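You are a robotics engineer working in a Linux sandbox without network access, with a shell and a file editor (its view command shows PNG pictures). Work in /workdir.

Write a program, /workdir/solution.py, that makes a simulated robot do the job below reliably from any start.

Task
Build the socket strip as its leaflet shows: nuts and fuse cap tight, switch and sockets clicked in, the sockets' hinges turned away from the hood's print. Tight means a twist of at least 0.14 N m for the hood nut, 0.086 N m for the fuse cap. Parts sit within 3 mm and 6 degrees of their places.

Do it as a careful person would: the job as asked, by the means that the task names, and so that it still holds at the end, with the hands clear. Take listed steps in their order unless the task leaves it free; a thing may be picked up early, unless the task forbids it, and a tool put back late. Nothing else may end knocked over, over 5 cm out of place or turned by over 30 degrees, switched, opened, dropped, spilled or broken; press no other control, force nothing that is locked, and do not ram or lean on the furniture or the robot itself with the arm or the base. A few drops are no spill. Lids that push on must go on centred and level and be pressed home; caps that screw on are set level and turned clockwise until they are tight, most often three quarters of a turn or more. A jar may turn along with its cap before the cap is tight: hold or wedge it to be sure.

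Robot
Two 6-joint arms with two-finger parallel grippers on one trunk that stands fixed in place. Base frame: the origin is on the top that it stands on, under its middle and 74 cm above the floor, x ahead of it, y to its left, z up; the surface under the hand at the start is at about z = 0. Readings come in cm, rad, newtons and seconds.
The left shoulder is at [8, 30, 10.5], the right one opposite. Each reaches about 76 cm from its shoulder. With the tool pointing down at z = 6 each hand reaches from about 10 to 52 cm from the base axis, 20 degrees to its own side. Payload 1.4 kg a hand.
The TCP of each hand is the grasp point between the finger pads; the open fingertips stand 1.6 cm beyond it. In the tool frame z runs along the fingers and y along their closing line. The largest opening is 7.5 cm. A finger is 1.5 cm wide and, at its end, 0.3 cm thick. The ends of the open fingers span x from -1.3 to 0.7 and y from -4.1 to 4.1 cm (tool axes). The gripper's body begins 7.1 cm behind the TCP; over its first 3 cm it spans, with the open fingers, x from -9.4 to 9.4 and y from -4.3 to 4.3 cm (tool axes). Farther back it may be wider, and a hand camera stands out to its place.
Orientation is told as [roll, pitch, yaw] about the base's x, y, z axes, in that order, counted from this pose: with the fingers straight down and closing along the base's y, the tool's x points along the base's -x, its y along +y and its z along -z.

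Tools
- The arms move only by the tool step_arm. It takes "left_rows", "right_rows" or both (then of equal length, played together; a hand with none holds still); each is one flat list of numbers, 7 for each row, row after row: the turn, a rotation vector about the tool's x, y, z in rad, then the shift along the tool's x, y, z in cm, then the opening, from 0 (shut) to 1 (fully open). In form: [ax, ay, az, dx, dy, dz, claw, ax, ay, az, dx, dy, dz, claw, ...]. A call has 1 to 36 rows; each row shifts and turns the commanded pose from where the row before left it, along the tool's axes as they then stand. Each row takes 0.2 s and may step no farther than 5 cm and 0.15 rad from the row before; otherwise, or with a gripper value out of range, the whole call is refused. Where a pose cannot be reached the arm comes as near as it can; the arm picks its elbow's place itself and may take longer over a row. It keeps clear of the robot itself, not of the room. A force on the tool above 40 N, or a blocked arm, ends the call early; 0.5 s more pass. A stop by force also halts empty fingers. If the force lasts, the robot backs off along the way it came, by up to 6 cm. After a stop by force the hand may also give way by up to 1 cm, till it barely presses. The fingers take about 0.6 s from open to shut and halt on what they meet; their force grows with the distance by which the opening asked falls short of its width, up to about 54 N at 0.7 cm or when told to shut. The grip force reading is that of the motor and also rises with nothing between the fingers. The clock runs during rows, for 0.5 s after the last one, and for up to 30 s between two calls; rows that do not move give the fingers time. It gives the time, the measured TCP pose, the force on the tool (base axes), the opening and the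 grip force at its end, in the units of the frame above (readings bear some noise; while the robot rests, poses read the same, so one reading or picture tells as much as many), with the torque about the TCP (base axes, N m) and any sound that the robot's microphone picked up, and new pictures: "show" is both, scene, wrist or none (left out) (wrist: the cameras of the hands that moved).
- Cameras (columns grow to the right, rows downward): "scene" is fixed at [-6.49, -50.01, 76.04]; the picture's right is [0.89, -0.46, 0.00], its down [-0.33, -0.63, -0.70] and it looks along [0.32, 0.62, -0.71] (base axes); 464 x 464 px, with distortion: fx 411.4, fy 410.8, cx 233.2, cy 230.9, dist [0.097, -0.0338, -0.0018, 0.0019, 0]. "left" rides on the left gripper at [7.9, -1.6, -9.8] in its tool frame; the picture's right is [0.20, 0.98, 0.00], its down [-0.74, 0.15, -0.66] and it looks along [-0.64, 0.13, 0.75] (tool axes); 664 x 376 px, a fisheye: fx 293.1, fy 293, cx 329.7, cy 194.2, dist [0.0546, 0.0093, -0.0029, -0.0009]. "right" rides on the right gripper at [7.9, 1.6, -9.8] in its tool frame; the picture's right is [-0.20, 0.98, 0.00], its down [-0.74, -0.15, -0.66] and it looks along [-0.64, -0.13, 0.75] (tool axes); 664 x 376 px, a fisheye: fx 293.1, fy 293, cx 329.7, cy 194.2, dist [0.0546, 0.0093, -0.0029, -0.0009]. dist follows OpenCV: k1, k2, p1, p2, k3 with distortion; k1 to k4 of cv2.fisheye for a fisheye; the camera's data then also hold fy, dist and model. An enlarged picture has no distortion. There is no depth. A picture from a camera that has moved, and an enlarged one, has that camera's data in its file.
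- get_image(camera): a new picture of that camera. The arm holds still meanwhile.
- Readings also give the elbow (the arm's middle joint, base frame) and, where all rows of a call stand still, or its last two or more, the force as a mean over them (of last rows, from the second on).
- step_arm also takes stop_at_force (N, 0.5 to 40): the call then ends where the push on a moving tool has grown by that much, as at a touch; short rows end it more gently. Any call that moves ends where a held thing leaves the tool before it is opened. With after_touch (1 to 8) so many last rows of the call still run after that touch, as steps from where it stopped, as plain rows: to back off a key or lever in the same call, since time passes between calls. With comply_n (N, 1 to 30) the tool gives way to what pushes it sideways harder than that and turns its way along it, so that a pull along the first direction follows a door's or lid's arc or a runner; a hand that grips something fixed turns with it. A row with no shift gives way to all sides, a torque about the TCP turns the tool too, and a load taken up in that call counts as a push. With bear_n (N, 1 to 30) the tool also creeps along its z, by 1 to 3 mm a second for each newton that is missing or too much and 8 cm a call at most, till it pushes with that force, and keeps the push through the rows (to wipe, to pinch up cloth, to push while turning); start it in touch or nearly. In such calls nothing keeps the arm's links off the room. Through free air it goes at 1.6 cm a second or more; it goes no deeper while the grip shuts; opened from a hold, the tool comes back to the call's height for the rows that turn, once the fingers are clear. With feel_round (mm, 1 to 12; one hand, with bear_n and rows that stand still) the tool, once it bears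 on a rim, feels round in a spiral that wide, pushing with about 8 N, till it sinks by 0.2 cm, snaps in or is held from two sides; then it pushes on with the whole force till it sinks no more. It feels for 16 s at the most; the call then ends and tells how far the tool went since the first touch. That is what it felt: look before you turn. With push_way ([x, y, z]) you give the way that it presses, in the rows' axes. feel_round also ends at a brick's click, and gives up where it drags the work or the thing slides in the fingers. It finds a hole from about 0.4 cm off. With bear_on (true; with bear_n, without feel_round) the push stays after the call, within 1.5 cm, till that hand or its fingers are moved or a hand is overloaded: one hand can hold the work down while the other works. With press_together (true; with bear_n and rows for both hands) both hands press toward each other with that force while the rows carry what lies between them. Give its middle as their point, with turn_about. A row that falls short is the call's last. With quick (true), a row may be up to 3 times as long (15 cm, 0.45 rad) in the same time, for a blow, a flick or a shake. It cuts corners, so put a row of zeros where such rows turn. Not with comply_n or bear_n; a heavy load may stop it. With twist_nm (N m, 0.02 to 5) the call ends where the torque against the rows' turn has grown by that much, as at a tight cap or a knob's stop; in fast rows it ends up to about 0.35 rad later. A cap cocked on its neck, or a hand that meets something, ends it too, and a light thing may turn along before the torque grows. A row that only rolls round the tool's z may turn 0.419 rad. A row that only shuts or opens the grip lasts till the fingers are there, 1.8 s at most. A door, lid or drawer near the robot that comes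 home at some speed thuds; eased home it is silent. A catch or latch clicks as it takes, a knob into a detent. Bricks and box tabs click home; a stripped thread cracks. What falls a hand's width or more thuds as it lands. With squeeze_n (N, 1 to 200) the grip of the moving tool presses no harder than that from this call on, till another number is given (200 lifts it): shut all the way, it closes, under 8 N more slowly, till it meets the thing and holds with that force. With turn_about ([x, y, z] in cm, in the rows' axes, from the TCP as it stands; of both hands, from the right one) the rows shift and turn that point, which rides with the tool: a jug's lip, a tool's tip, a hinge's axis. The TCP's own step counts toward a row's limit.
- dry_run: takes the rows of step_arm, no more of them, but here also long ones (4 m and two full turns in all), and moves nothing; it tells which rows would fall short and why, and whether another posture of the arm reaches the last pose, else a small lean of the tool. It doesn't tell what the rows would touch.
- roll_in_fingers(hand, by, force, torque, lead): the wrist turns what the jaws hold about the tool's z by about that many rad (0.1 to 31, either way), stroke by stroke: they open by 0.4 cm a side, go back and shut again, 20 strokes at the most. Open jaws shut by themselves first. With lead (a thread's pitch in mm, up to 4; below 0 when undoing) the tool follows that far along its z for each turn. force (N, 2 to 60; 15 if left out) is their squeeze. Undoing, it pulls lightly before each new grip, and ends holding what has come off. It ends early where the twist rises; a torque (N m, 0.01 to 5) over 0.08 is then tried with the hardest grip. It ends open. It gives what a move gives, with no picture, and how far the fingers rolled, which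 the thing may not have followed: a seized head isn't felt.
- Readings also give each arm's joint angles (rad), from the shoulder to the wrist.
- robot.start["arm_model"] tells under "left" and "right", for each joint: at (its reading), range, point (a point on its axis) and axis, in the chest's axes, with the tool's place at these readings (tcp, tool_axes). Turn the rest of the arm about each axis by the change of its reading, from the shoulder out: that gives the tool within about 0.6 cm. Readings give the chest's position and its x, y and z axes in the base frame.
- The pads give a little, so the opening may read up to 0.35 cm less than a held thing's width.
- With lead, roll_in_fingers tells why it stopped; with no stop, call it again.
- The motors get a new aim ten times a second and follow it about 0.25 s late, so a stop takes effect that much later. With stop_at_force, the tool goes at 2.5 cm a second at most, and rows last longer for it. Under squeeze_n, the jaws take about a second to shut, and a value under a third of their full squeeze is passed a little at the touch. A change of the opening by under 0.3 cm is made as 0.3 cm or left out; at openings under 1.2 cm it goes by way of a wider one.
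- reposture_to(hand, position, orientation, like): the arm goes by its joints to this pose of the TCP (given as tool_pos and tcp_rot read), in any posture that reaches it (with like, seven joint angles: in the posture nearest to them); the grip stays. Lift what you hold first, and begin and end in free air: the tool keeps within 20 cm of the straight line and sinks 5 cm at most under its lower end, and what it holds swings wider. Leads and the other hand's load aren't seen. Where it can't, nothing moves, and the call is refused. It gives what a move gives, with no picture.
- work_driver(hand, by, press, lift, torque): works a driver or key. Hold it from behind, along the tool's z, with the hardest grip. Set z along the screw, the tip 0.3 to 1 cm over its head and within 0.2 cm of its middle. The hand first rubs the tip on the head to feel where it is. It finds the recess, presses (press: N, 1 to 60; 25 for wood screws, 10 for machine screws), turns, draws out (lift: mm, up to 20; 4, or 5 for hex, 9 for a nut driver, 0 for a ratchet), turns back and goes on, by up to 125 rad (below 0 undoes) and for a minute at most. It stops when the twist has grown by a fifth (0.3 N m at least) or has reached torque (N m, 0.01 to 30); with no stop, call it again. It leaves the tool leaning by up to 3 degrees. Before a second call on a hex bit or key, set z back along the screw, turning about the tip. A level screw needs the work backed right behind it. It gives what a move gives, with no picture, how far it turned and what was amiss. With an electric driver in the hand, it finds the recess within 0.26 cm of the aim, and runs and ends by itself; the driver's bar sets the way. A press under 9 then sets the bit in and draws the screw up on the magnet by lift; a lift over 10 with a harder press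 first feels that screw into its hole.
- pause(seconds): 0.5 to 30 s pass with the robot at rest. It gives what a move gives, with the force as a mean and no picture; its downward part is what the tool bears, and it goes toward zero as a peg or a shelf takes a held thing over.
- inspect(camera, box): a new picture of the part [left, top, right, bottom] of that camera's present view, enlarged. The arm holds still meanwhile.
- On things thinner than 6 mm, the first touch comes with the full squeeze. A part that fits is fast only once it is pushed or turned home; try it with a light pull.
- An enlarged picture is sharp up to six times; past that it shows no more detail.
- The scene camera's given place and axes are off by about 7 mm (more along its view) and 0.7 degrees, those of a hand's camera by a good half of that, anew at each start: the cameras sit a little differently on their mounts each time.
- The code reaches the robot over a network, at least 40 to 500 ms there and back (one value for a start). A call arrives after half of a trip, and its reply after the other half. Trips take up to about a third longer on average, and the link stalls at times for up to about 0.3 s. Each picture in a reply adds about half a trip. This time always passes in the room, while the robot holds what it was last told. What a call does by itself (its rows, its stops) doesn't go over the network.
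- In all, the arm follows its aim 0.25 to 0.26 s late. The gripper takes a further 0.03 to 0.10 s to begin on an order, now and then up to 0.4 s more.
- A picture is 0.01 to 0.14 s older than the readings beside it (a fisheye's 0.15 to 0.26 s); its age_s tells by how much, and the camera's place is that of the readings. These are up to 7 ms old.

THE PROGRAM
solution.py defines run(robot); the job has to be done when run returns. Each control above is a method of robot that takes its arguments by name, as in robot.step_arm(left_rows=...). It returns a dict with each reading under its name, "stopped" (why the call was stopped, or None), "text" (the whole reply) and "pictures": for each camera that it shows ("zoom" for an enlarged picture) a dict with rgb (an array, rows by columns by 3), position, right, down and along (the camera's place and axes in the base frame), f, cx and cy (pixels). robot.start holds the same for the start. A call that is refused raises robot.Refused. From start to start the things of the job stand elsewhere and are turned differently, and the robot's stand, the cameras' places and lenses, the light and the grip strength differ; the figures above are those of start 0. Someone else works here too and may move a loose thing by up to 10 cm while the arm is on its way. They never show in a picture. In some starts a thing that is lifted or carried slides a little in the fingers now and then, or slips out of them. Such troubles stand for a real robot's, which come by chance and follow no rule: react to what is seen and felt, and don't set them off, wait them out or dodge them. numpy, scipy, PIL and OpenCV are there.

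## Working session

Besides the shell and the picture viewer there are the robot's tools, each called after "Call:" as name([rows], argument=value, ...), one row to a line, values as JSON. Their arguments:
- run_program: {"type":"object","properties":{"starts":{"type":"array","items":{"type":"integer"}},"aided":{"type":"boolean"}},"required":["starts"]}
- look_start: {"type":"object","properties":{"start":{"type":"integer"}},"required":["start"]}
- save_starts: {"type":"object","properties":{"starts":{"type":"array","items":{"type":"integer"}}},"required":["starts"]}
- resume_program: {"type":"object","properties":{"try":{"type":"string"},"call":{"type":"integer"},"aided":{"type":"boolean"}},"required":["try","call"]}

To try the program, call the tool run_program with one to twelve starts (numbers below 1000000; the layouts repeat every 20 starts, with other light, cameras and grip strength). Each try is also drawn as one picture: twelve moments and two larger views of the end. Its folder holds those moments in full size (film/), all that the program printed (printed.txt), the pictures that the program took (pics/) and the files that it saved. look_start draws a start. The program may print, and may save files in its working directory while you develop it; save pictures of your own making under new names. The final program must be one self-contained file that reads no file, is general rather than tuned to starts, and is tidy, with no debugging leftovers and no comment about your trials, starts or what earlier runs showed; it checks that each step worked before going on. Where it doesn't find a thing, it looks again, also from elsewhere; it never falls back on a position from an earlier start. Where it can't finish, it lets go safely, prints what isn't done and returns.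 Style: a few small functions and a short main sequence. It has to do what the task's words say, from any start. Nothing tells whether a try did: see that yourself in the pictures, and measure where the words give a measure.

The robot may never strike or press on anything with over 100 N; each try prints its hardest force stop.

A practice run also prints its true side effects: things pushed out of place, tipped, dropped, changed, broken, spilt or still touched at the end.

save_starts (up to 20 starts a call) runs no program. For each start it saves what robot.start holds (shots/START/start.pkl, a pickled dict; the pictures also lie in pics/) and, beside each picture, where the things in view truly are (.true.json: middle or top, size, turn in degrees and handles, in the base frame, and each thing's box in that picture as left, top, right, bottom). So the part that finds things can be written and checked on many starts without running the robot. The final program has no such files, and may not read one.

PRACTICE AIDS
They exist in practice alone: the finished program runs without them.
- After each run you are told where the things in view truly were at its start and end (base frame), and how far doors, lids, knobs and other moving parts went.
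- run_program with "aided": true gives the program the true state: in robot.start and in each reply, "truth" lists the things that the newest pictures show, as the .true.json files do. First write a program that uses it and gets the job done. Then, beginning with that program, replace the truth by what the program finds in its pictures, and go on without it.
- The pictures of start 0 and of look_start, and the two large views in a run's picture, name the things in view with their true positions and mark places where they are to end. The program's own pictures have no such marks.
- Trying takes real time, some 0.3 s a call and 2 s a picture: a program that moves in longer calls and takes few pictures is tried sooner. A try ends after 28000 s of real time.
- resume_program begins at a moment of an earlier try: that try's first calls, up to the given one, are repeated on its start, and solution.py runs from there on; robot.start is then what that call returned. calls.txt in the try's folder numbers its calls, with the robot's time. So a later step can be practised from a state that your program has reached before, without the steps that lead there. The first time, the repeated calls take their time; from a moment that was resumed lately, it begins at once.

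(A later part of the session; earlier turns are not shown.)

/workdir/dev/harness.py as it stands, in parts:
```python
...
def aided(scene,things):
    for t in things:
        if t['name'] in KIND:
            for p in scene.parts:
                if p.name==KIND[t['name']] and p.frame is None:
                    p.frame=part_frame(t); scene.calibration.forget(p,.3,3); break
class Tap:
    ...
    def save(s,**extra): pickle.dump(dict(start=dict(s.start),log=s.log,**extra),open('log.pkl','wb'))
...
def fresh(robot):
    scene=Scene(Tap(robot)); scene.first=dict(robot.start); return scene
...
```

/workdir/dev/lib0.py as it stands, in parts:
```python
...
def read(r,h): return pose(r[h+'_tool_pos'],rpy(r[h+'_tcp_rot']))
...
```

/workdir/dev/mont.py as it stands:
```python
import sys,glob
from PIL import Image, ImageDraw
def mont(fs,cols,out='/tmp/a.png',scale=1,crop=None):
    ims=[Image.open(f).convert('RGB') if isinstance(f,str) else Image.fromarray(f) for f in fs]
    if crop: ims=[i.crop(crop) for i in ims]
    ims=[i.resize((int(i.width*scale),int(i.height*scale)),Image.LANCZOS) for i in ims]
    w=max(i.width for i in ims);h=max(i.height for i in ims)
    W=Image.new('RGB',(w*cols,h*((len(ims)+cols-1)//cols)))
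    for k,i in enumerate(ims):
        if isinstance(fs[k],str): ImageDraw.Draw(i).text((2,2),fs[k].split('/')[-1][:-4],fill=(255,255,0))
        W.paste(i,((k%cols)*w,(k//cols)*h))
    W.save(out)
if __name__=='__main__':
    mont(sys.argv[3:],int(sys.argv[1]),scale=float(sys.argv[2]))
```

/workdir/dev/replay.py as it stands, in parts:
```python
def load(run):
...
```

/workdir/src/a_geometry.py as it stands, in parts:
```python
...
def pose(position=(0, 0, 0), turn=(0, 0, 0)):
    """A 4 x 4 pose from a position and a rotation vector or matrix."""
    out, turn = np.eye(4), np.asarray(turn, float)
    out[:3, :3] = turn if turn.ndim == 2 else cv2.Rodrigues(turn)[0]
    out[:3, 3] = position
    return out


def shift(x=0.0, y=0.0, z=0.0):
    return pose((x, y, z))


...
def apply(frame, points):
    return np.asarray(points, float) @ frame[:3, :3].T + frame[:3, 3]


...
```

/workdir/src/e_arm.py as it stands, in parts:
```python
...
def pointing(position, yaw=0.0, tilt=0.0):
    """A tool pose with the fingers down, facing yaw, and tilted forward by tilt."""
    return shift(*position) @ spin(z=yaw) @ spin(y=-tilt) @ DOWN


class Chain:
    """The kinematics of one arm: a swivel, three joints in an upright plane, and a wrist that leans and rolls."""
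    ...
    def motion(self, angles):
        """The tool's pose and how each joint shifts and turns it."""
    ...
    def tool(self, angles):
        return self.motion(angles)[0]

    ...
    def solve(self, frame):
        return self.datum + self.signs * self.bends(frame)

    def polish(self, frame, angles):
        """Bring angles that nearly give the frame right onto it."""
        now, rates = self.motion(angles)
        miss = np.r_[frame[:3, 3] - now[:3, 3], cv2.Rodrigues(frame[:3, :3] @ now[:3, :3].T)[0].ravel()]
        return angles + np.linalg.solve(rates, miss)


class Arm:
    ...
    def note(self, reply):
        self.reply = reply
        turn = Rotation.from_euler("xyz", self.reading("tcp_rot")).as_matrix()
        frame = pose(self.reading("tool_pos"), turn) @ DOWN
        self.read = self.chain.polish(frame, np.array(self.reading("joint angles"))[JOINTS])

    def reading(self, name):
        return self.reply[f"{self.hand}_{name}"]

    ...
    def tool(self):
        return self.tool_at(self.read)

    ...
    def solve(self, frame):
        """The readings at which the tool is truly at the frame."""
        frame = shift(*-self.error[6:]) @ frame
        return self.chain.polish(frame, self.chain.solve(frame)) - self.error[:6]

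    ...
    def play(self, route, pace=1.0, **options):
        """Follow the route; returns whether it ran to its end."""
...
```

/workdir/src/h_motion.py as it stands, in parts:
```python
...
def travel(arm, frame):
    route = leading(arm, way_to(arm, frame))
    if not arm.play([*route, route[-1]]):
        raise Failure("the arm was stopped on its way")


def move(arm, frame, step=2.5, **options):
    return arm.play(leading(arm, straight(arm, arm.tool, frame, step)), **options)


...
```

```bash
cd /workdir/runs; for s in 0 6 8; do echo == $s; cut -c1-420 014_start$s/trace.txt; done
```

```text
== 0
[1] step_arm {'left_rows': 7} t 2.2 [25.3, 24.9, 14.99] F [2.7, 1.3, 1.4] w 7.5 left_mean force: [2.18, 0.64, 1.91] | right_mean force: [-0.17, 0.09, 0.16] | left joints allow a turn about the tool's z of: [2.443, -1.92]
[2] fingers 0.80075566083879
[3] step_arm {'left_rows': 8} t 5.2 [31.24, 8.92, 13.1] F [-3.7, 3.6, -3.2] w 7.5 left_mean force: [-4.05, 3.23, -2.58] | right_mean force: [0.2, 0.18, 0.01] | left joints allow a turn about the tool's z of: [2.443, -1.745]
[4]   fit base q=0.80 n=1241 d=[ 0.3  -0.44  0.09] [-1.7 -1.2 -0.4]
[5] step_arm {'left_rows': 11} t 9.2 [31.1, 14.6, 12.92] F [2.3, -4.0, 2.1] w 7.5 left_mean force: [2.85, -3.36, 1.43] | right_mean force: [-0.16, 0.37, -0.08] | left joints allow a turn about the tool's z of: [1.222, -2.967]
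[6]   fit base q=0.82 n=1314 d=[ 0.04  0.08 -0.01] [ 0.3 -0.3  0.2]
[6] CHECKPOINT calibrated
[6] PLAN brown bar 5.739495823507535 left Hold(tips=(0, 0, 0.3), yaw=0, width=0.6)
[7] step_arm {'left_rows': 16} t 14.1 [21.39, 31.29, 4.36] F [1.4, -1.5, 1.8] w 2.1 left hand out of reach, approached as far as the arm can: row 15 (row 15: the arm would meet the robot's body; short by 0.6 cm and 0.0 rad) | left joints allow a turn about the tool's z of: [0.0, -2.269]
== 6
[1] step_arm {'left_rows': 7} t 2.2 [25.36, 24.85, 15.12] F [2.7, -0.1, 1.7] w 7.49 left_mean force: [2.5, 0.62, 1.64] | right_mean force: [0.07, 0.37, 0.25] | left joints allow a turn about the tool's z of: [2.443, -1.92]
[2] fingers 0.8102472793382934
[3] step_arm {'left_rows': 7} t 5.0 [31.58, 11.38, 12.99] F [-4.0, 2.9, -2.3] w 7.49 left_mean force: [-3.52, 2.69, -2.43] | right_mean force: [0.11, -0.19, 0.03] | left joints allow a turn about the tool's z of: [2.443, -1.745]
[4]   fit base q=0.80 n=1249 d=[-0.76 -0.65  0.06] [-4.1  0.8 -0.8]
[5] step_arm {'left_rows': 11} t 8.9 [32.12, 17.52, 12.83] F [2.4, -2.0, 1.1] w 7.49 left_mean force: [2.93, -2.57, 1.34] | right_mean force: [0.1, -0.1, 0.21] | left joints allow a turn about the tool's z of: [1.222, -3.142]
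[6]   fit base q=0.80 n=1270 d=[-0.08 -0.08 -0.01] [-0.2 -0.1  0.2]
[6] CHECKPOINT calibrated
[6] PLAN brown bar 5.761583598129129 left Hold(tips=(0, 0, 0.3), yaw=0, width=0.6)
[7] step_arm {'left_rows': 15} t 13.6 [27.93, 37.21, 3.99] F [0.0, -0.6, 0.6] w 2.06 left joints allow a turn about the tool's z of: [1.745, -2.443]
[8]   fit brown_bar q=0.74 n=636 d=[ 0.19  0.14 -0.2 ] [ 3.1 -0.6 -0.1]
[9] step_arm {'left_rows': 1} t 15.2 [27.98, 37.25, 2.02] F [0.7, 1.1, 2.1] w 2.06 left joints allow a turn about the tool's z of: [1.745, -2.443]
[10] step_arm {'left_rows': 13} t 18.9 [28.13, 37.39, 1.83] F [2.2, -0.1, 0.2] w 2.06 left joints allow a turn about the tool's z of: [1.745, -2.443]
[11] step_arm {'left_rows': 1, 'squeeze_n': 25} t 21.0 [28.14, 37.35, 1.85] F [-0.4, 0.1, -1.0] w 0.53 left_mean force: [-0.6, 0.15, 0.2] | right_mean force: [-0.1, 0.18, -0.06] | left joints allow a turn about the tool's z of: [1.745, -2.443]
[12] step_arm {'left_rows': 4} t 22.7 [28.05, 37.31, 9.89] F [-2.6, 0.3, -2.8] w 0.53 left joints allow a turn about the tool's z of: [1.745, -2.443]
[13]   fit brown_bar q=0.69 n=421 d=[-0.05  0.04  0.08] [-0.2 -0.9 -0.3]
[14] step_arm {'left_rows': 16} t 27.4 [30.54, 7.77, 4.05] F [-0.4, -1.5, 1.0] w 0.53 left joints allow a turn about the tool's z of: [1.222, -2.793]
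[15]   fit base q=0.78 n=777 d=[ 0.11 -0.09 -0.19] [-0.  -0.5 -0.2]
[15]   fit brown_bar q=0.69 n=404 d=[ 0.02  0.07 -0.04] [ 3.6 -0.8 -0.1]
[16] step_arm {'left_rows': 13} t 31.9 [30.38, 7.6, 3.17] F [-2.8, 3.1, -1.1] w 0.53 left joints allow a turn about the tool's z of: [1.222, -2.967]
[17] step_arm {'left_rows': 13} t 35.4 [30.51, 7.51, 3.04] F [-0.9, 1.1, -0.4] w 0.53 left joints allow a turn about the tool's z of: [1.222, -2.967]
[18] step_arm {'left_rows': 13} t 38.8 [30.52, 7.6, 3.02] F [0.7, -1.2, -1.0] w 0.53 left joints allow a turn about the tool's z of: [1.222, -2.967]
[19]   fit base q=0.79 n=725 d=[-0.17  0.02 -0.  ] [-0.2 -0.4  0.2]
[19]   fit brown_bar q=0.73 n=406 d=[0.   0.01 0.02] [ 0.6 -0.3  0. ]
[20] step_arm {'left_rows': 13} t 43.3 [30.55, 7.77, 3.07] F [-2.4, 2.0, -1.1] w 0.53 left joints allow a turn about the tool's z of: [1.222, -2.967]
[21]   fit base q=0.80 n=718 d=[-0.08 -0.02  0.04] [-0.3 -0.2  0. ]
[21]   fit brown_bar q=0.73 n=359 d=[ 0.   -0.01 -0.  ] [-0.5  0.  -0. ]
[21] hover brown bar [0.01 0.03 0.93] [-0.2 -0.1 -0.1]
[21] CHECKPOINT hover
[22] step_arm {'left_rows': 3, 'bear_n': 8, 'feel_round': 3} t 62.9 [30.63, 7.49, 2.36] F [1.5, -2.1, 10.7] w 0.53 left_mean force: [0.13, -0.26, 9.12] | right_mean force: [-0.05, -0.01, 0.01] | left joints allow a turn about the tool's z of: [1.222, -2.967] | the left tool went since the first touch: [0.02, -0.01, -0.04]
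[23]   fit base q=0.79 n=706 d=[ 0.16 -0.01 -0.05] [-0.4 -0.1  0. ]
[23]   fit brown_bar q=0.77 n=353 d=[-0.   -0.01  0.01] [-0.5 -2.9  0.5]
[23] felt brown bar [0.09 0.11 0.33] [ 0.9 -3.   0.4]
[24] step_arm {'left_rows': 1} t 65.5 [30.83, 7.36, 1.91] F [-1.8, 1.4, 7.9] w 1.33 left_mean force: [-1.99, 1.47, 7.74] | right_mean force: [-0.11, -0.08, -0.13] | left joints allow a turn about the tool's z of: [1.222, -2.967]
[25] step_arm {'left_rows': 4} t 67.2 [30.98, 7.1, 7.4] F [-1.1, 1.1, -2.8] w 1.33 left joints allow a turn about the tool's z of: [1.222, -2.967]
[26]   fit base q=0.75 n=1009 d=[-0.06 -0.01 -0.02] [-0.5 -0.   0.2]
[26] PLAN green bar 3.7511514586004817 left Hold(tips=(0, 0, 0.3), yaw=0, width=0.6)
[27] step_arm {'left_rows': 26} t 74.2 [39.24, 39.48, 1.73] F [1.5, 0.4, 4.6] w 2.1 left joints allow a turn about the tool's z of: [3.316, -0.873]
[28]   fit green_bar q=0.70 n=610 d=[ 0.3   0.26 -0.23] [3.6 0.3 0.7]
[29] step_arm {'left_rows': 1} t 75.9 [39.18, 39.55, 1.7] F [1.5, -1.0, 8.4] w 2.1 left joints allow a turn about the tool's z of: [3.316, -0.873]
[30] step_arm {'left_rows': 13} t 79.4 [39.19, 39.5, 1.68] F [-2.5, -2.0, 11.4] w 2.13 left joints allow a turn about the tool's z of: [3.316, -0.873]
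[31] step_arm {'left_rows': 13} t 82.9 [39.2, 39.6, 1.69] F [-0.8, -1.8, 11.0] w 2.13 left joints allow a turn about the tool's z of: [3.316, -0.873]
[32] step_arm {'left_rows': 1, 'squeeze_n': 25} t 85.2 [39.26, 39.7, 1.65] F [0.0, -1.0, 11.0] w 0.53 left_mean force: [-0.55, -0.85, 11.56] | right_mean force: [0.03, -0.12, 0.03] | left joints allow a turn about the tool's z of: [3.316, -0.873]
[33] step_arm {'left_rows': 4} t 86.9 [39.19, 39.99, 6.91] F [0.1, 0.3, -1.6] w 0.53 left joints allow a turn about the tool's z of: [3.316, -0.873]
[34]   fit green_bar q=0.74 n=403 d=[ 0.07 -0.13  0.2 ] [ 4.2 -0.9  0. ]
[35] step_arm {'left_rows': 27} t 93.8 [32.45, 9.12, 2.58] F [4.9, -3.4, 13.4] w 0.53 left joints allow a turn about the tool's z of: [1.222, -2.967]
[36]   fit base q=0.65 n=770 d=[ 0.39 -0.48  0.15] [-0.8 -0.7  1.5]
[36]   fit green_bar q=0.71 n=404 d=[ 0.05 -0.08  0.03] [-4.3 -3.1  0. ]
[37] step_arm {'left_rows': 13} t 98.4 [32.39, 9.17, 2.52] F [-1.3, 0.7, 13.2] w 0.53 left joints allow a turn about the tool's z of: [1.222, -2.793]
[38] step_arm {'left_rows': 13} t 101.8 [32.29, 9.09, 2.53] F [1.0, 0.8, 9.5] w 0.53 left joints allow a turn about the tool's z of: [1.222, -2.793]
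[39] step_arm {'left_rows': 13} t 105.2 [32.2, 9.04, 2.55] F [4.0, -1.6, 9.1] w 0.53 left joints allow a turn about the tool's z of: [1.222, -2.793]
[40] step_arm {'left_rows': 13} t 108.7 [31.74, 8.5, 2.28] F [0.3, 2.4, 5.2] w 0.53 left joints allow a turn about the tool's z of: [1.222, -2.793]
[41]   fit base q=0.72 n=747 d=[ 0.23 -0.33  0.1 ] [-1.4 -0.5  1.1]
[41]   fit green_bar q=0.73 n=392 d=[0.   0.02 0.02] [ 0.7 -0.1 -0.3]
[42] step_arm {'left_rows': 13} t 113.2 [31.52, 8.13, 2.33] F [-0.1, 2.0, 3.0] w 0.53 left joints allow a turn about the tool's z of: [1.222, -2.793]
[43] step_arm {'left_rows': 13} t 116.6 [31.57, 7.88, 2.35] F [2.4, -1.4, 2.5] w 0.53 left joints allow a turn about the tool's z of: [1.222, -2.793]
[44] step_arm {'left_rows': 13} t 120.1 [31.56, 7.67, 2.44] F [2.2, -1.4, 1.3] w 0.53 left joints allow a turn about the tool's z of: [1.222, -2.793]
[45] step_arm {'left_rows': 13} t 123.6 [31.6, 7.55, 2.51] F [0.2, -0.2, 0.5] w 0.53 left joints allow a turn about the tool's z of: [1.222, -2.793]
[46]   fit base q=0.68 n=744 d=[-0.02 -0.4   0.16] [-0.9 -0.4  0.7]
[46]   fit green_bar q=0.75 n=368 d=[ 0.01 -0.03  0.05] [-1.2  0.4 -0.1]
[46] hover green bar [ 0.72 -0.07  0.42] [-1.9 -0.9  0.2]
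[46] CHECKPOINT hover
[47] step_arm {'left_rows': 3, 'bear_n': 8, 'feel_round': 3} t 142.8 [31.75, 7.54, 2.2] F [-4.8, 2.8, 9.3] w 0.53 left_mean force: [0.49, -0.44, 9.25] | right_mean force: [-0.03, 0.01, -0.03] | left joints allow a turn about the tool's z of: [1.222, -2.793] | the left tool went since the first touch: [0.01, -0.01, -0.03]
[48]   fit base q=0.68 n=741 d=[ 0.01 -0.12  0.05] [-0.9 -0.3  0.9]
[48]   fit green_bar q=0.74 n=387 d=[0.02 0.04 0.01] [2.2 0.6 0.1]
[48] felt green bar [ 0.75 -0.02  0.22] [ 1.2 -0.3 -0. ]
[49] step_arm {'left_rows': 1} t 145.1 [31.89, 7.44, 2.01] F [-1.6, 0.2, 7.7] w 1.29 left_mean force: [-1.86, 0.96, 7.94] | right_mean force: [-0.31, 0.09, -0.09] | left joints allow a turn about the tool's z of: [1.222, -2.793]
[50] step_arm {'left_rows': 4} t 146.8 [32.29, 7.05, 7.32] F [-1.4, 0.1, -1.9] w 1.33 left joints allow a turn about the tool's z of: [1.222, -2.793]
[51]   fit base q=0.68 n=1067 d=[0.44 0.04 0.09] [-0.5 -0.4  0.6]
[51] PLAN blue bar 5.801667873381984 left Hold(tips=(0, 0, 0.3), yaw=0, width=0.6)
[52] step_arm {'left_rows': 17} t 151.9 [29.64, 30.85, 3.14] F [3.2, 0.4, 15.4] w 2.13 left joints allow a turn about the tool's z of: [2.269, -1.92]
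[53]   fit blue_bar q=0.59 n=591 d=[-0.94  0.65 -0.27] [ 0.6  0.1 -0.4]
[54] step_arm {'left_rows': 1} t 153.6 [29.33, 30.95, 2.94] F [2.5, -1.4, 27.0] w 2.1 left joints allow a turn about the tool's z of: [2.269, -2.094]
[55] step_arm {'left_rows': 13} t 157.0 [29.23, 30.91, 2.76] F [1.8, -0.1, 27.9] w 2.1 left joints allow a turn about the tool's z of: [2.269, -2.094]
[56] step_arm {'left_rows': 13} t 160.5 [29.15, 31.0, 2.72] F [1.0, -0.3, 33.9] w 2.1 left joints allow a turn about the tool's z of: [2.269, -2.094]
[57] step_arm {'left_rows': 1, 'squeeze_n': 25} t 162.2 [28.94, 31.76, 2.67] F [0.8, 0.5, 32.8] w 0.0 left_mean force: [1.34, 0.44, 33.13] | right_mean force: [-0.2, -0.04, -0.08] | left joints allow a turn about the tool's z of: [2.269, -2.094]
== 8
[1] step_arm {'left_rows': 14} t 3.5 [25.29, 24.82, 14.98] F [3.4, 0.0, 2.2] w 7.49 left_mean force: [2.88, -0.27, 1.84] | right_mean force: [-0.13, 0.1, 0.07] | left joints allow a turn about the tool's z of: [2.443, -1.92]
[2] fingers 0.7537177155019524
[3] step_arm {'left_rows': 6} t 5.4 [32.42, 29.77, 13.06] F [-2.8, 0.4, -1.5] w 7.49 left_mean force: [-4.08, -0.6, -2.6] | right_mean force: [-0.01, -0.35, 0.37] | left joints allow a turn about the tool's z of: [1.745, -2.443]
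[4]   fit base q=0.78 n=1254 d=[-0.33  0.12  0.  ] [0.4 0.8 3.9]
[5] step_arm {'left_rows': 10} t 8.5 [32.53, 35.91, 13.01] F [2.4, -0.7, 1.0] w 7.49 left_mean force: [3.52, -0.58, 1.69] | right_mean force: [0.12, -0.14, 0.03] | left joints allow a turn about the tool's z of: [0.524, -3.665]
[6]   fit base q=0.81 n=1269 d=[-0.26  0.17  0.03] [0.3 0.3 0.1]
[6] CHECKPOINT calibrated
[6] PLAN brown bar 5.737797048380655 left Hold(tips=(0, 0, 0.3), yaw=0, width=0.6)
[7] step_arm {'left_rows': 16} t 12.7 [31.87, 55.77, 3.96] F [-0.3, -0.7, 1.3] w 2.15 left joints allow a turn about the tool's z of: [1.571, -2.618]
[8]   fit brown_bar q=0.72 n=658 d=[-0.1   0.38 -0.05] [ 3.5 -0.8  0.3]
[9] step_arm {'left_rows': 1} t 13.7 [31.78, 56.05, 2.22] F [0.9, 0.3, 2.0] w 2.15 left joints allow a turn about the tool's z of: [1.571, -2.618]
[10] step_arm {'left_rows': 1, 'squeeze_n': 25} t 15.2 [31.69, 55.95, 1.91] F [1.1, 1.7, 0.6] w 0.55 left_mean force: [1.14, 0.63, 0.87] | right_mean force: [-0.03, -0.02, -0.07] | left joints allow a turn about the tool's z of: [1.571, -2.618]
[11] step_arm {'left_rows': 4} t 16.6 [31.65, 55.76, 9.7] F [-2.2, -2.0, -2.9] w 0.55 left joints allow a turn about the tool's z of: [1.571, -2.618]
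[12]   fit brown_bar q=0.61 n=448 d=[-0.01 -0.04 -0.05] [-0.3  0.6 -0.2]
[13] step_arm {'left_rows': 17} t 20.8 [30.77, 25.82, 4.25] F [0.1, 0.0, 1.6] w 0.55 left joints allow a turn about the tool's z of: [0.873, -3.491]
[14]   fit base q=0.82 n=781 d=[-0.04 -0.41 -0.32] [-0.6 -0.4 -0.3]
[14]   fit brown_bar q=0.70 n=412 d=[0.02 0.08 0.04] [ 4.6 -0.7 -0.1]
[15] step_arm {'left_rows': 13} t 24.6 [30.46, 25.94, 3.1] F [-2.1, 0.7, -1.1] w 0.55 left joints allow a turn about the tool's z of: [0.873, -3.491]
[16] step_arm {'left_rows': 13} t 27.8 [30.61, 25.89, 3.17] F [0.0, -0.2, -1.0] w 0.55 left joints allow a turn about the tool's z of: [0.873, -3.491]
[17]   fit base q=0.83 n=692 d=[-0.13 -0.16 -0.03] [-0.3 -0.7  0.1]
[17]   fit brown_bar q=0.74 n=377 d=[-0.    0.01 -0.06] [0.2 0.3 0. ]
[18] step_arm {'left_rows': 13} t 31.7 [30.59, 26.04, 3.14] F [-0.4, 0.3, 0.4] w 0.55 left joints allow a turn about the tool's z of: [0.873, -3.491]
[19] step_arm {'left_rows': 13} t 34.8 [30.55, 26.02, 3.15] F [-0.7, -0.9, -0.9] w 0.55 left joints allow a turn about the tool's z of: [0.873, -3.491]
[20]   fit base q=0.78 n=711 d=[-0.02 -0.04 -0.03] [-0.1 -0.4  0.1]
[20]   fit brown_bar q=0.73 n=417 d=[ 0.    0.01 -0.01] [0.3 0.  0. ]
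[20] hover brown bar [0.01 0.03 0.94] [ 0.1 -0.2  0.1]
[20] CHECKPOINT hover
[21] step_arm {'left_rows': 3, 'bear_n': 8, 'feel_round': 3} t 53.7 [30.62, 25.83, 1.93] F [-1.5, -0.1, 9.1] w 0.55 left_mean force: [-0.29, -0.04, 9.25] | right_mean force: [0.02, 0.08, 0.01] | left joints allow a turn about the tool's z of: [0.873, -3.491] | the left tool went since the first touch: [0.02, -0.01, -0.03]
[22]   fit base q=0.77 n=668 d=[ 0.12  0.07 -0.11] [-0.3 -0.2 -0. ]
[22]   fit brown_bar q=0.71 n=402 d=[-0.03 -0.06 -0.02] [-2.8 -0.5  0.2]
[22] felt brown bar [-0.03  0.03 -0.23] [-1.   0.9  0.1]
[23] step_arm {'left_rows': 1} t 55.3 [30.63, 25.81, 1.89] F [-0.6, -0.4, 8.5] w 1.29 left_mean force: [-0.82, 0.21, 9.28] | right_mean force: [-0.05, -0.02, 0.1] | left joints allow a turn about the tool's z of: [0.873, -3.491]
[24] step_arm {'left_rows': 4} t 56.7 [30.51, 25.47, 8.27] F [-0.1, -0.4, -2.2] w 1.33 left joints allow a turn about the tool's z of: [0.873, -3.491]
[25]   fit base q=0.73 n=1006 d=[-0.16 -0.47  0.13] [-0.1 -0.1 -0.3]
[25] PLAN green bar 3.6933295614406814 left Hold(tips=(0, 0, 0.3), yaw=0, width=0.6)
[26] step_arm {'left_rows': 16} t 61.1 [28.24, 59.36, 1.87] F [0.9, 1.2, 6.3] w 2.15 left joints allow a turn about the tool's z of: [1.222, -2.967]
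[27]   fit green_bar q=0.45 n=633 d=[-0.6   0.28 -0.04] [-0.4  0.2 -1.4]
```

```bash
cd /workdir/runs; python3 ../dev/mont.py 3 0.9 014_start8/fit0008.jpg 014_start8/fit0012.jpg 014_start8/fit0020.jpg 014_start8/fit0022.jpg 014_start6/fit0021.jpg 014_start6/fit0023.jpg
```

```text
(no output)
```

View /tmp/a.png

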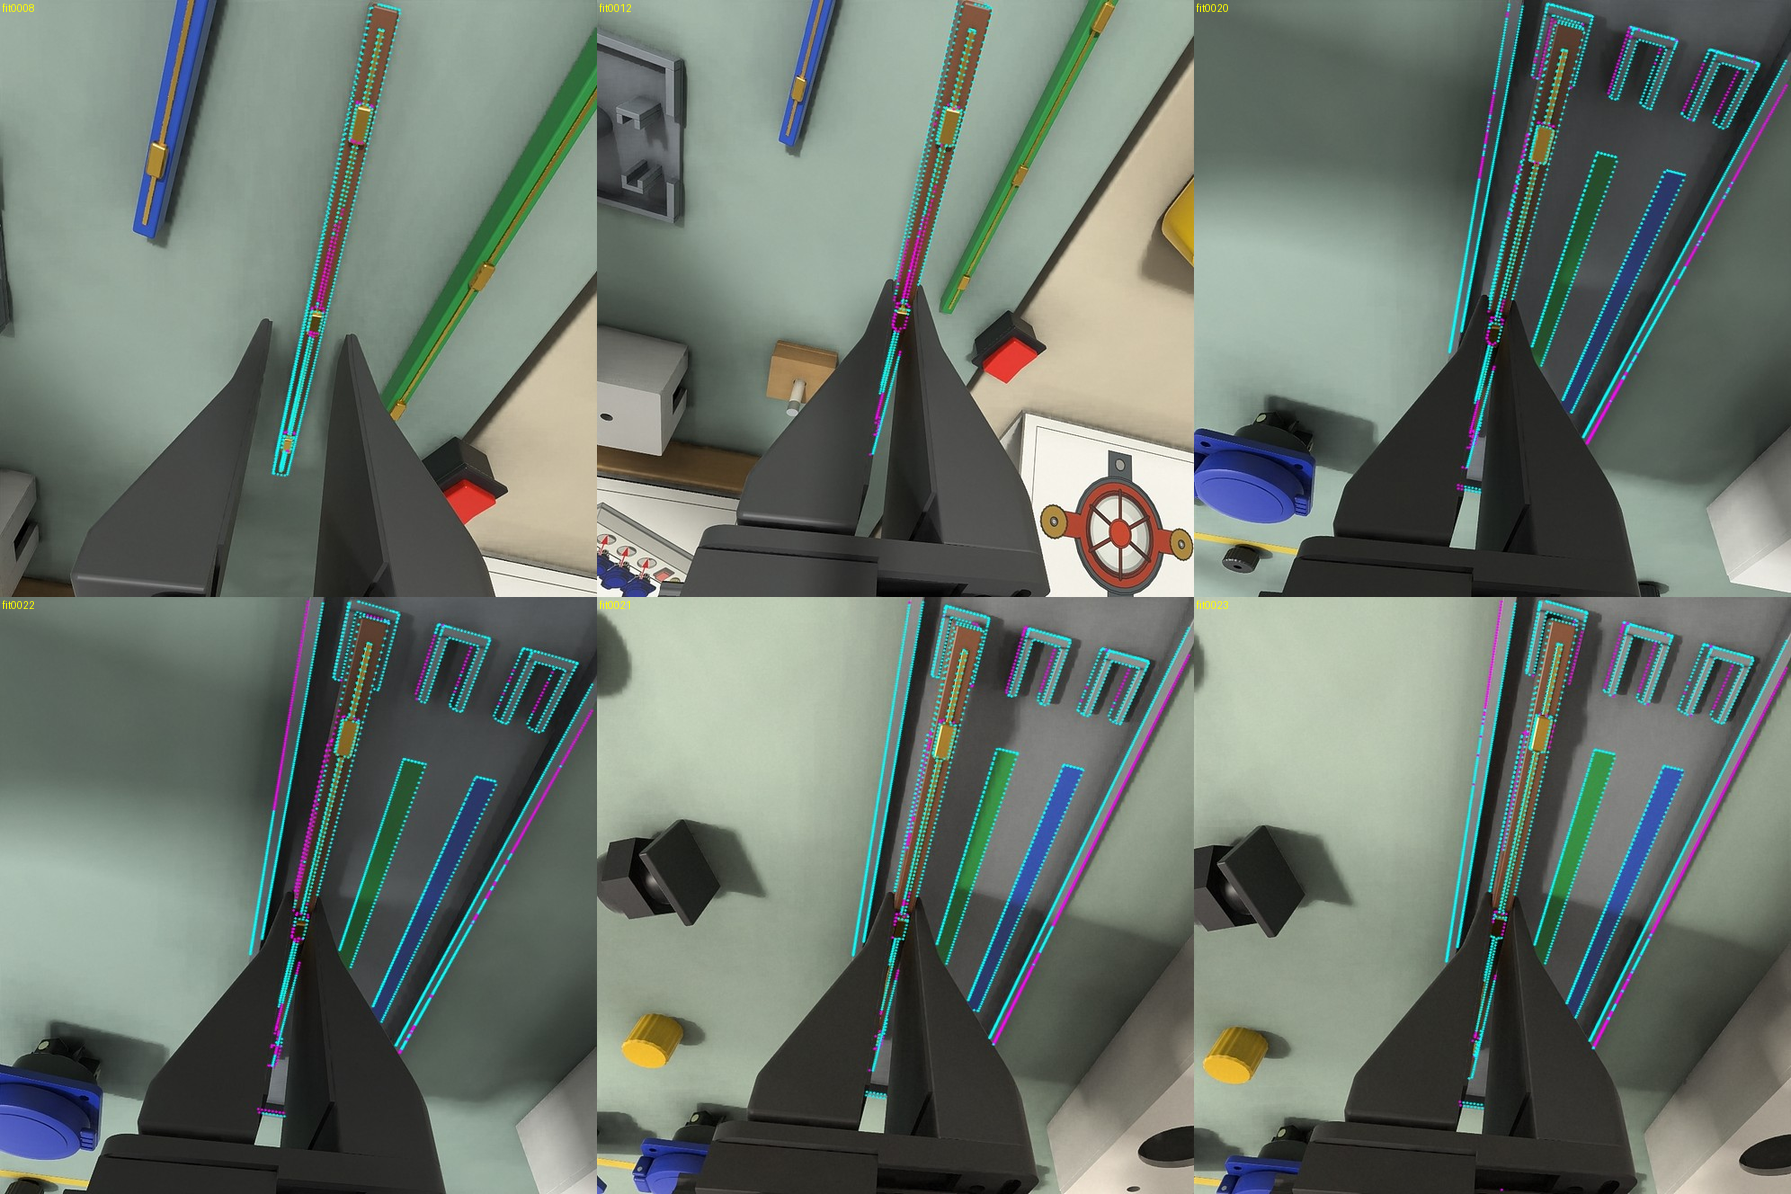

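```bash
cd /workdir; cat > /tmp/t3.py <<'EOF'
exec(open('/workdir/dev/prod.py').read())
for run in ('014_start6','014_start8'):
    D=pickle.load(open(f'runs/{run}/log.pkl','rb'))
    class R: start=D['start']
    a=Arm(R,'left'); C=a.chain.tool(a.read); X=[];Y=[]
    for n,name,k,r in D['log']:
        if name!='step_arm': continue
        if 'bear_n' in k: break
        for row in np.reshape(k['left_rows'],(-1,7)): C=C@pose(row[3:6],row[:3])
        a.note(r); aim=a.chain.polish(C,a.chain.solve(C)); J=a.chain.motion(a.read)[1]
        tau=-(J[:3].T@r['left_ft_force']/100+J[3:].T@r['left_ft_torque'])
        X.append(aim-a.read);Y.append(tau); print(n,(X[-1]*1000).round(0),tau.round(2))
    X=np.array(X);Y=np.array(Y)
    for j in range(6):
        p=np.polyfit(X[:,j],Y[:,j],1); print(j,p,'resid mrad',1000*np.std(Y[:,j]-np.polyval(p,X[:,j]))/p[0])
print(r['text'])
EOF
python3 /tmp/t3.py
```

```text
1 [  1. -12.  16.  -0.   6.   3.] [0.11 0.22 0.97 0.61 0.02 0.01]
3 [  3.   7. -12.  -4.   7.   1.] [-0.03 -0.58 -1.6  -1.11 -0.    0.09]
5 [ -5. -15.  13.  -0.  -9.  -4.] [-0.19  0.22  0.94  0.68  0.01  0.05]
7 [-5. 12.  2. -3. -8.  3.] [-0.18  0.09  0.02 -0.1   0.08  0.02]
9 [ 6. 14. -0. -5.  8. 11.] [ 0.16  0.46  0.63  0.05 -0.12  0.08]
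10 [ 3.  0. -3.  1. -2.  2.] [-0.17  0.21  0.74  0.47  0.14 -0.01]
11 [ 1.  0. -2.  0. -2.  1.] [ 0.07 -0.27 -0.32 -0.06 -0.03 -0.02]
12 [  2. -10. -11.   6.   0.   0.] [ 0.27 -0.57 -1.16 -0.39 -0.15  0.  ]
14 [ 4. 15.  1. -1.  5. -3.] [-0.44  0.36  0.44  0.14  0.24 -0.04]
16 [-3.  3. -6.  1. -2.  2.] [ 0.14 -0.62 -1.44 -0.89  0.03 -0.12]
17 [-3. -3. -2.  1. -0.  0.] [ 0.06 -0.15 -0.42 -0.23  0.   -0.02]
18 [-2. -5. -3.  3.  0.  0.] [-0.12 -0.2   0.24  0.39  0.07  0.01]
20 [-3. -2. -3.  2. -1.  2.] [-0.02 -0.54 -1.12 -0.64  0.11 -0.11]
0 [ 5.982 -0.026] resid mrad 30.365416199869703
1 [ 8.789 -0.11 ] resid mrad 41.56953300421611
2 [94.6   -0.085] resid mrad 5.6889467087591274
3 [11.854 -0.084] resid mrad 45.3729414342731
4 [-2.873  0.033] resid mrad -34.211198755156
5 [ 2.869 -0.008] resid mrad 20.428779331906018
1 [-1. -9.  8.  5.  6.  4.] [ 0.15  0.29  1.22  0.75 -0.05  0.03]
3 [ -5.  10. -10.  -5.   1.  -3.] [ 0.14 -0.33 -1.02 -0.65 -0.03 -0.07]
5 [ -6. -10.   9.  -8.   3. -10.] [-0.31  0.17  0.79  0.54  0.13  0.08]
7 [ 0. 12.  5. -4. -2.  6.] [-0.12  0.38  0.05 -0.23  0.02 -0.01]
9 [ -2.   4.  16. -14.   6.  11.] [-0.21  0.71  0.63  0.09  0.03  0.06]
10 [-3.  3.  4. -3.  4.  4.] [ 0.13  0.32  0.68  0.4  -0.11  0.09]
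11 [ -3. -13. -13.   6.   0.  -2.] [ 0.06 -0.95 -1.27 -0.54  0.06 -0.08]
13 [ 2. 12.  1. -1.  4. -8.] [ 0.01  0.35  0.37 -0.02 -0.02 -0.  ]
15 [-2.  2. -8.  3. -3. -3.] [ 0.09 -0.37 -0.93 -0.46  0.04 -0.09]
16 [-2.  3. -8.  5. -4. -0.] [-0.04 -0.18 -0.14  0.09  0.07 -0.01]
18 [-1.  2. -5.  5. -2.  3.] [ 0.04  0.05 -0.08 -0.13 -0.08  0.  ]
19 [ 0. -1. -2.  3.  0.  1.] [-0.25 -0.22 -0.3  -0.05  0.19 -0.03]
0 [ 1.706 -0.023] resid mrad 89.40593264114577
1 [19.979 -0.008] resid mrad 19.918909800137264
2 [75.841  0.02 ] resid mrad 4.998393465502034
3 [-10.535  -0.026] resid mrad -38.40862372152365
4 [-6.28   0.027] resid mrad -12.761166905612573
5 [ 2.479 -0.003] resid mrad 21.976019610664355
t: 53.7
left_tool_pos: [30.62, 25.83, 1.93]
left_tcp_rot: [-0.03, 0.038, -1.501]
left_ft_force: [-1.5, -0.1, 9.1]
left_mean force: [-0.29, -0.04, 9.25]
left_ft_torque: [-0.14, -0.06, 0.05]
left_gripper_width: 0.55
left_grip_force: 22.9
left_joint angles: [0.346, 0.101, 0.0, 2.162, 0.922, 1.593, -1.155]
left_elbow: [10.4, 28.39, 36.8]
right_tool_pos: [39.66, -29.56, 12.44]
right_tcp_rot: [0.007, 0.017, 0.0]
right_ft_force: [-0.2, 0.7, 0.3]
right_mean force: [0.02, 0.08, 0.01]
right_ft_torque: [-0.02, -0.02, 0.01]
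right_gripper_width: 7.49
right_grip_force: 0.0
right_joint angles: [0.009, 0.443, 0.0, 1.286, 1.429, 1.564, 0.009]
right_elbow: [19.28, -29.91, 34.29]
left joints allow a turn about the tool's z of: [0.873, -3.491]
the left tool went since the first touch: [0.02, -0.01, -0.03]
chest position: [-0.02, 0.02, 10.49]
chest axes: [[1.0, 0.0, 0.0001], [0.0, 1.0, 0.0001], [-0.0001, -0.0001, 1.0]]
```

```bash
cd /workdir
cat > solution.py <<'EOF'
exec(open('/workdir/dev/prod.py').read()); exec(open('/workdir/dev/harness.py').read())
def run(robot):
    scene=fresh(robot); aided(scene,robot.start['truth']); T=scene.robot; L,R=scene.arms; out=[]
    def repo(a,q):
        F=a.chain.tool(q); t0=a.reply['t']
        a.note(T.reposture_to(hand=a.hand,position=F[:3,3].tolist(),orientation=Rotation.from_matrix((F@DOWN)[:3,:3]).as_euler('xyz').tolist()))
        a.aim=q.copy(); print('repo',round(a.reply['t']-t0,1),((a.read-q)*1000).round(0))
    try:
        repo(L,L.read.copy()); repo(L,L.read.copy()); repo(L,L.solve(shift(z=1)@L.tool)); repo(L,L.solve(pointing([30,25,10],-40)))
        q=L.read.copy(); L.opening=0
        for i in range(3):
            L.play([q+DRAG*[1,1,-1,1,1,1]*s*(-1)**i for i,s in enumerate(np.linspace(2,.6,12))]+[q]); print(((L.read-q)*1000).round(0))
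        for P,yaw in (([27,24],0),([33,28],-90),([43,36],40)):
            travel(L,pointing([*P,3],yaw)); F=pointing([*P,1.6],yaw); move(L,F); q0=L.solve(F)
            for f in ([0,0,5],[0,0,10],[0,0,15],[0,0,20],[3,0,20],[-3,0,20],[0,3,20],[0,-3,20],[0,0,20],[0,0,10],[0,0,5]):
                J=L.chain.motion(q0)[1]; Jt=J[:3]+np.cross(J[3:].T,[0,0,-1.6]).T
                q=q0-Jt.T@f/100/[80,80,80,10,10,10]
                L.play([q+DRAG*[1,1,-1,1,1,1]*s*(-1)**i for i,s in enumerate(np.linspace(1.6,.6,6))]+[q]*3)
                out.append((f,q0,q,L.read,L.reading('mean force'),L.reading('ft_torque')))
            move(L,pointing([*P,8],yaw))
    except Failure as e: print('FAIL',e)
    finally: T.save(out=out)
EOF
```

```text
(no output)
```

Call:
run_program(starts=[19], aided=true)

```text
start 19: the program ran to its end; ended at 125 s after 49 calls; force stops 0; side effects: cage lamp leaflet is still touched; picture: runs/015_start19/film.png
truly, at the start (base frame, cm): strip base middle [26.6, 6.3, 2.9], turned -90.0 degrees; brown bus bar middle [23.1, 30.9, 0.7], turned -3.0 degrees; green bus bar middle [26.0, 35.2, 0.7], turned 0.0 degrees; blue bus bar middle [5.0, 16.2, 0.7], turned 154.0 degrees; terminal block middle [17.3, 0.0, 0.8], turned -137.0 degrees; strip gland middle [45.6, 4.1, 1.2], turned 111.0 degrees; strip hood middle [38.3, 6.5, 1.9], turned -90.0 degrees; cartridge fuse middle [47.4, 27.9, 2.0], turned -73.0 degrees; hood nut middle [14.9, 19.0, 0.6], turned -85.0 degrees; hood nut middle [7.8, -0.6, 0.6], turned -134.0 degrees; snap-in socket middle [18.5, -22.4, 1.8], turned 177.0 degrees; snap-in socket middle [16.2, -13.9, 1.8], turned -93.0 degrees; snap-in socket middle [45.0, -17.8, 1.8], turned 146.0 degrees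; rocker switch middle [41.4, 25.6, 1.4], turned 100.0 degrees; fuse cap middle [20.0, 9.5, 0.8], turned -175.0 degrees; rail nut middle [35.3, -29.5, 0.9], turned -90.0 degrees
truly, at the end (base frame, cm): strip base middle [26.6, 6.3, 2.9], turned -90.0 degrees; brown bus bar middle [23.1, 30.9, 0.7], turned -3.0 degrees; green bus bar middle [26.0, 35.2, 0.7], turned 0.0 degrees; blue bus bar middle [5.0, 16.2, 0.7], turned 154.0 degrees; terminal block middle [17.3, 0.0, 0.8], turned -137.0 degrees; strip gland middle [45.6, 4.1, 1.2], turned 111.0 degrees; strip hood middle [38.3, 6.5, 1.9], turned -90.0 degrees; cartridge fuse middle [47.4, 27.9, 2.0], turned -73.0 degrees; hood nut middle [14.9, 19.0, 0.6], turned -85.0 degrees; hood nut middle [7.8, -0.6, 0.6], turned -134.0 degrees; snap-in socket middle [18.5, -22.4, 1.8], turned 177.0 degrees; snap-in socket middle [16.2, -13.9, 1.8], turned -93.0 degrees; snap-in socket middle [45.0, -17.8, 1.8], turned 146.0 degrees; rocker switch middle [41.4, 25.6, 1.4], turned 100.0 degrees; fuse cap middle [20.0, 9.5, 0.8], turned -175.0 degrees; fuse block middle [47.4, 27.9, 0.7], turned -73.0 degrees
repo 1.0 [ 1.  0. -0. -0. -0.  1.]
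repo 1.1 [0. 0. 0. 0. 0. 0.]
repo 1.1 [-1. -3.  7. -5.  0. -1.]
repo 1.5 [-6.  9. -8.  3. -9.  9.]
[-0.  0.  2.  0. -0. -3.]
[ 3. -1.  3.  1. -1. -0.]
[ 2. -1.  2.  1. -1.  1.]
```

```bash
cd /workdir; cat > /tmp/t3.py <<'EOF'
exec(open('/workdir/dev/prod.py').read())
D=pickle.load(open('runs/015_start19/log.pkl','rb')); c=Chain(D['start'],'left')
for f,q0,q,r,F,Tq in D['out'][:22]:
    a,b=c.tool(q0),c.tool(r)
    print(f,'aim-read',((q-r)*1000).round(0),'read-q0',((r-q0)*1000).round(0),'tip mm',(10*(apply(b,[0,0,1.6])-apply(a,[0,0,1.6]))).round(1),F)
EOF
python3 /tmp/t3.py; sed -n 1,4p runs/015_start19/trace.txt | cut -c1-500
```

```text
[0, 0, 5] aim-read [ -3.   8.  13. -24.   9.   1.] read-q0 [ 3.  5. -2.  3. -4. -1.] tip mm [-1.  -0.9 -0.5] [-0.6, 0.38, 4.14]
[0, 0, 10] aim-read [ -1.  21.  22. -43.  13.   0.] read-q0 [ 1.  3.  1.  0. -3. -0.] tip mm [-0.9 -0.5 -0.8] [1.44, 0.01, 9.16]
[0, 0, 15] aim-read [ -1.  32.  33. -63.  16.  -0.] read-q0 [ 1.  5.  1. -2. -1.  0.] tip mm [-0.7 -0.4 -1.3] [0.49, -0.15, 12.93]
[0, 0, 20] aim-read [ -1.  42.  46. -84.  22.   1.] read-q0 [ 1.  8.  0. -1. -2. -1.] tip mm [-0.7 -0.3 -1.6] [1.42, -0.93, 18.44]
[3, 0, 20] aim-read [ 2. 52. 52. -7. 11.  0.] read-q0 [-0.  1.  7. -4. -3. -0.] tip mm [-1.8 -0.1 -1.7] [1.26, -0.97, 17.89]
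[-3, 0, 20] aim-read [  -1.   44.   28. -154.   33.    0.] read-q0 [-1.  2.  4. -6.  0. -0.] tip mm [-0.1  0.3 -1.4] [-3.33, -0.59, 17.35]
[0, 3, 20] aim-read [  4.  45.  39. -99. -23.  12.] read-q0 [  3.   4.   3.  -5. -10.   1.] tip mm [-1.1 -2.4 -1.5] [-1.18, 2.19, 17.79]
[0, -3, 20] aim-read [ -7.  51.  42. -62.  71. -13.] read-q0 [-1. -1.  7. -6.  2. -1.] tip mm [-0.9  0.7 -1.5] [-0.43, -1.53, 17.37]
[0, 0, 20] aim-read [ -1.  49.  40. -81.  21.  -1.] read-q0 [ 1.  1.  6. -5. -0.  1.] tip mm [-1.1 -0.1 -1.4] [-1.19, 0.16, 16.77]
[0, 0, 10] aim-read [  0.  25.  18. -40.  12.  -2.] read-q0 [-0. -1.  5. -3. -2.  2.] tip mm [-1.1 -0.2 -0.9] [-0.57, -0.29, 8.79]
[0, 0, 5] aim-read [  1.  14.   7. -20.   7.  -1.] read-q0 [-1. -2.  4. -1. -2.  1.] tip mm [-1.1 -0.1 -0.5] [-1.47, -0.57, 3.28]
[0, 0, 5] aim-read [  1.  15.  12.  -9. -16.  -4.] read-q0 [-1.  0.  1.  4. -6.  4.] tip mm [-2.  -0.5 -0.5] [0.7, -0.28, 4.96]
[0, 0, 10] aim-read [  1.  29.  26. -15. -36.  -4.] read-q0 [-1.  2.  1.  5. -7.  4.] tip mm [-2.2 -0.7 -0.9] [0.3, -0.32, 8.71]
[0, 0, 15] aim-read [  2.  45.  37. -17. -55.  -3.] read-q0 [-2.  1.  4.  2. -9.  3.] tip mm [-2.4 -0.7 -1.5] [0.33, -0.52, 14.18]
[0, 0, 20] aim-read [  0.  58.  51. -24. -76.  -1.] read-q0 [ -0.   4.   3.   3. -10.   1.] tip mm [-2.7 -1.1 -1.9] [0.03, -0.22, 18.08]
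[3, 0, 20] aim-read [ -0.  63.  62.  46. -89.   8.] read-q0 [ 1.  3.  6.  9. -9.  5.] tip mm [-5.2 -0.8 -2.2] [2.36, -0.29, 17.97]
[-3, 0, 20] aim-read [  0.  56.  36. -93. -65. -10.] read-q0 [-1.  2.  5. -2. -8. -3.] tip mm [-1.7 -0.9 -2.1] [-3.1, 0.04, 17.54]
[0, 3, 20] aim-read [   8.   58.   48.  -39. -125.    1.] read-q0 [  2.   3.   3.   1. -14.  -1.] tip mm [-2.5 -2.7 -2.1] [-0.09, 2.56, 17.67]
[0, -3, 20] aim-read [ -8.  59.  53.  -6. -28.  -0.] read-q0 [-2.  4.  4.  4. -5.  0.] tip mm [-2.9  0.3 -1.9] [0.2, -2.08, 17.28]
[0, 0, 20] aim-read [ -4.  56.  52. -23. -78.  -3.] read-q0 [ 4.  6.  2.  3. -8.  3.] tip mm [-2.6 -1.9 -2.1] [-0.61, 0.63, 18.31]
[0, 0, 10] aim-read [ -1.  33.  21. -10. -39.  -1.] read-q0 [ 1. -2.  6.  0. -4.  1.] tip mm [-2.2 -0.5 -1. ] [-1.2, 0.01, 9.26]
[0, 0, 5] aim-read [  1.  18.   8.  -7. -17.   2.] read-q0 [-1. -3.  5.  2. -4. -2.] tip mm [-2.1  0.1 -0.5] [0.14, -0.63, 5.22]
[1] reposture_to {'hand': 'left', 'position': [39.709974887794296, 29.529991715705215, 12.589991321754761], 'orientation': [-0.008999550782758672, 0.0029998592175353167, -3.456244532153846e-08]} t 1.0 [39.71, 29.5, 12.59] F [-0.5, 0.4, -0.5] w 7.5 
[2] reposture_to {'hand': 'left', 'position': [39.709989215809976, 29.499998843943644, 12.58999215674806], 'orientation': [-0.008999934594321114, 0.0029999794054764717, -3.685471985058475e-08]} t 2.1 [39.71, 29.5, 12.59] F [-0.3, 1.0, -0.4] w 7.5 
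[3] reposture_to {'hand': 'left', 'position': [39.709989215607926, 29.499998843944052, 13.589992156533109], 'orientation': [-0.009000005254414951, 0.0030000051617877777, -4.664702213212635e-08]} t 3.2 [39.67, 29.53, 13.52] F [-5.3, -0.9, -3.7] w 7.5 
[4] reposture_to {'hand': 'left', 'position': [29.999999932659932, 25.00000000087528, 9.999999999014516], 'orientation': [-6.204656911590334e-07, -3.861249073811024e-07, -0.6981314927021252]} t 4.7 [30.1, 24.93, 9.95] F [4.9, -0.7, 2.1] w 7.5 
```

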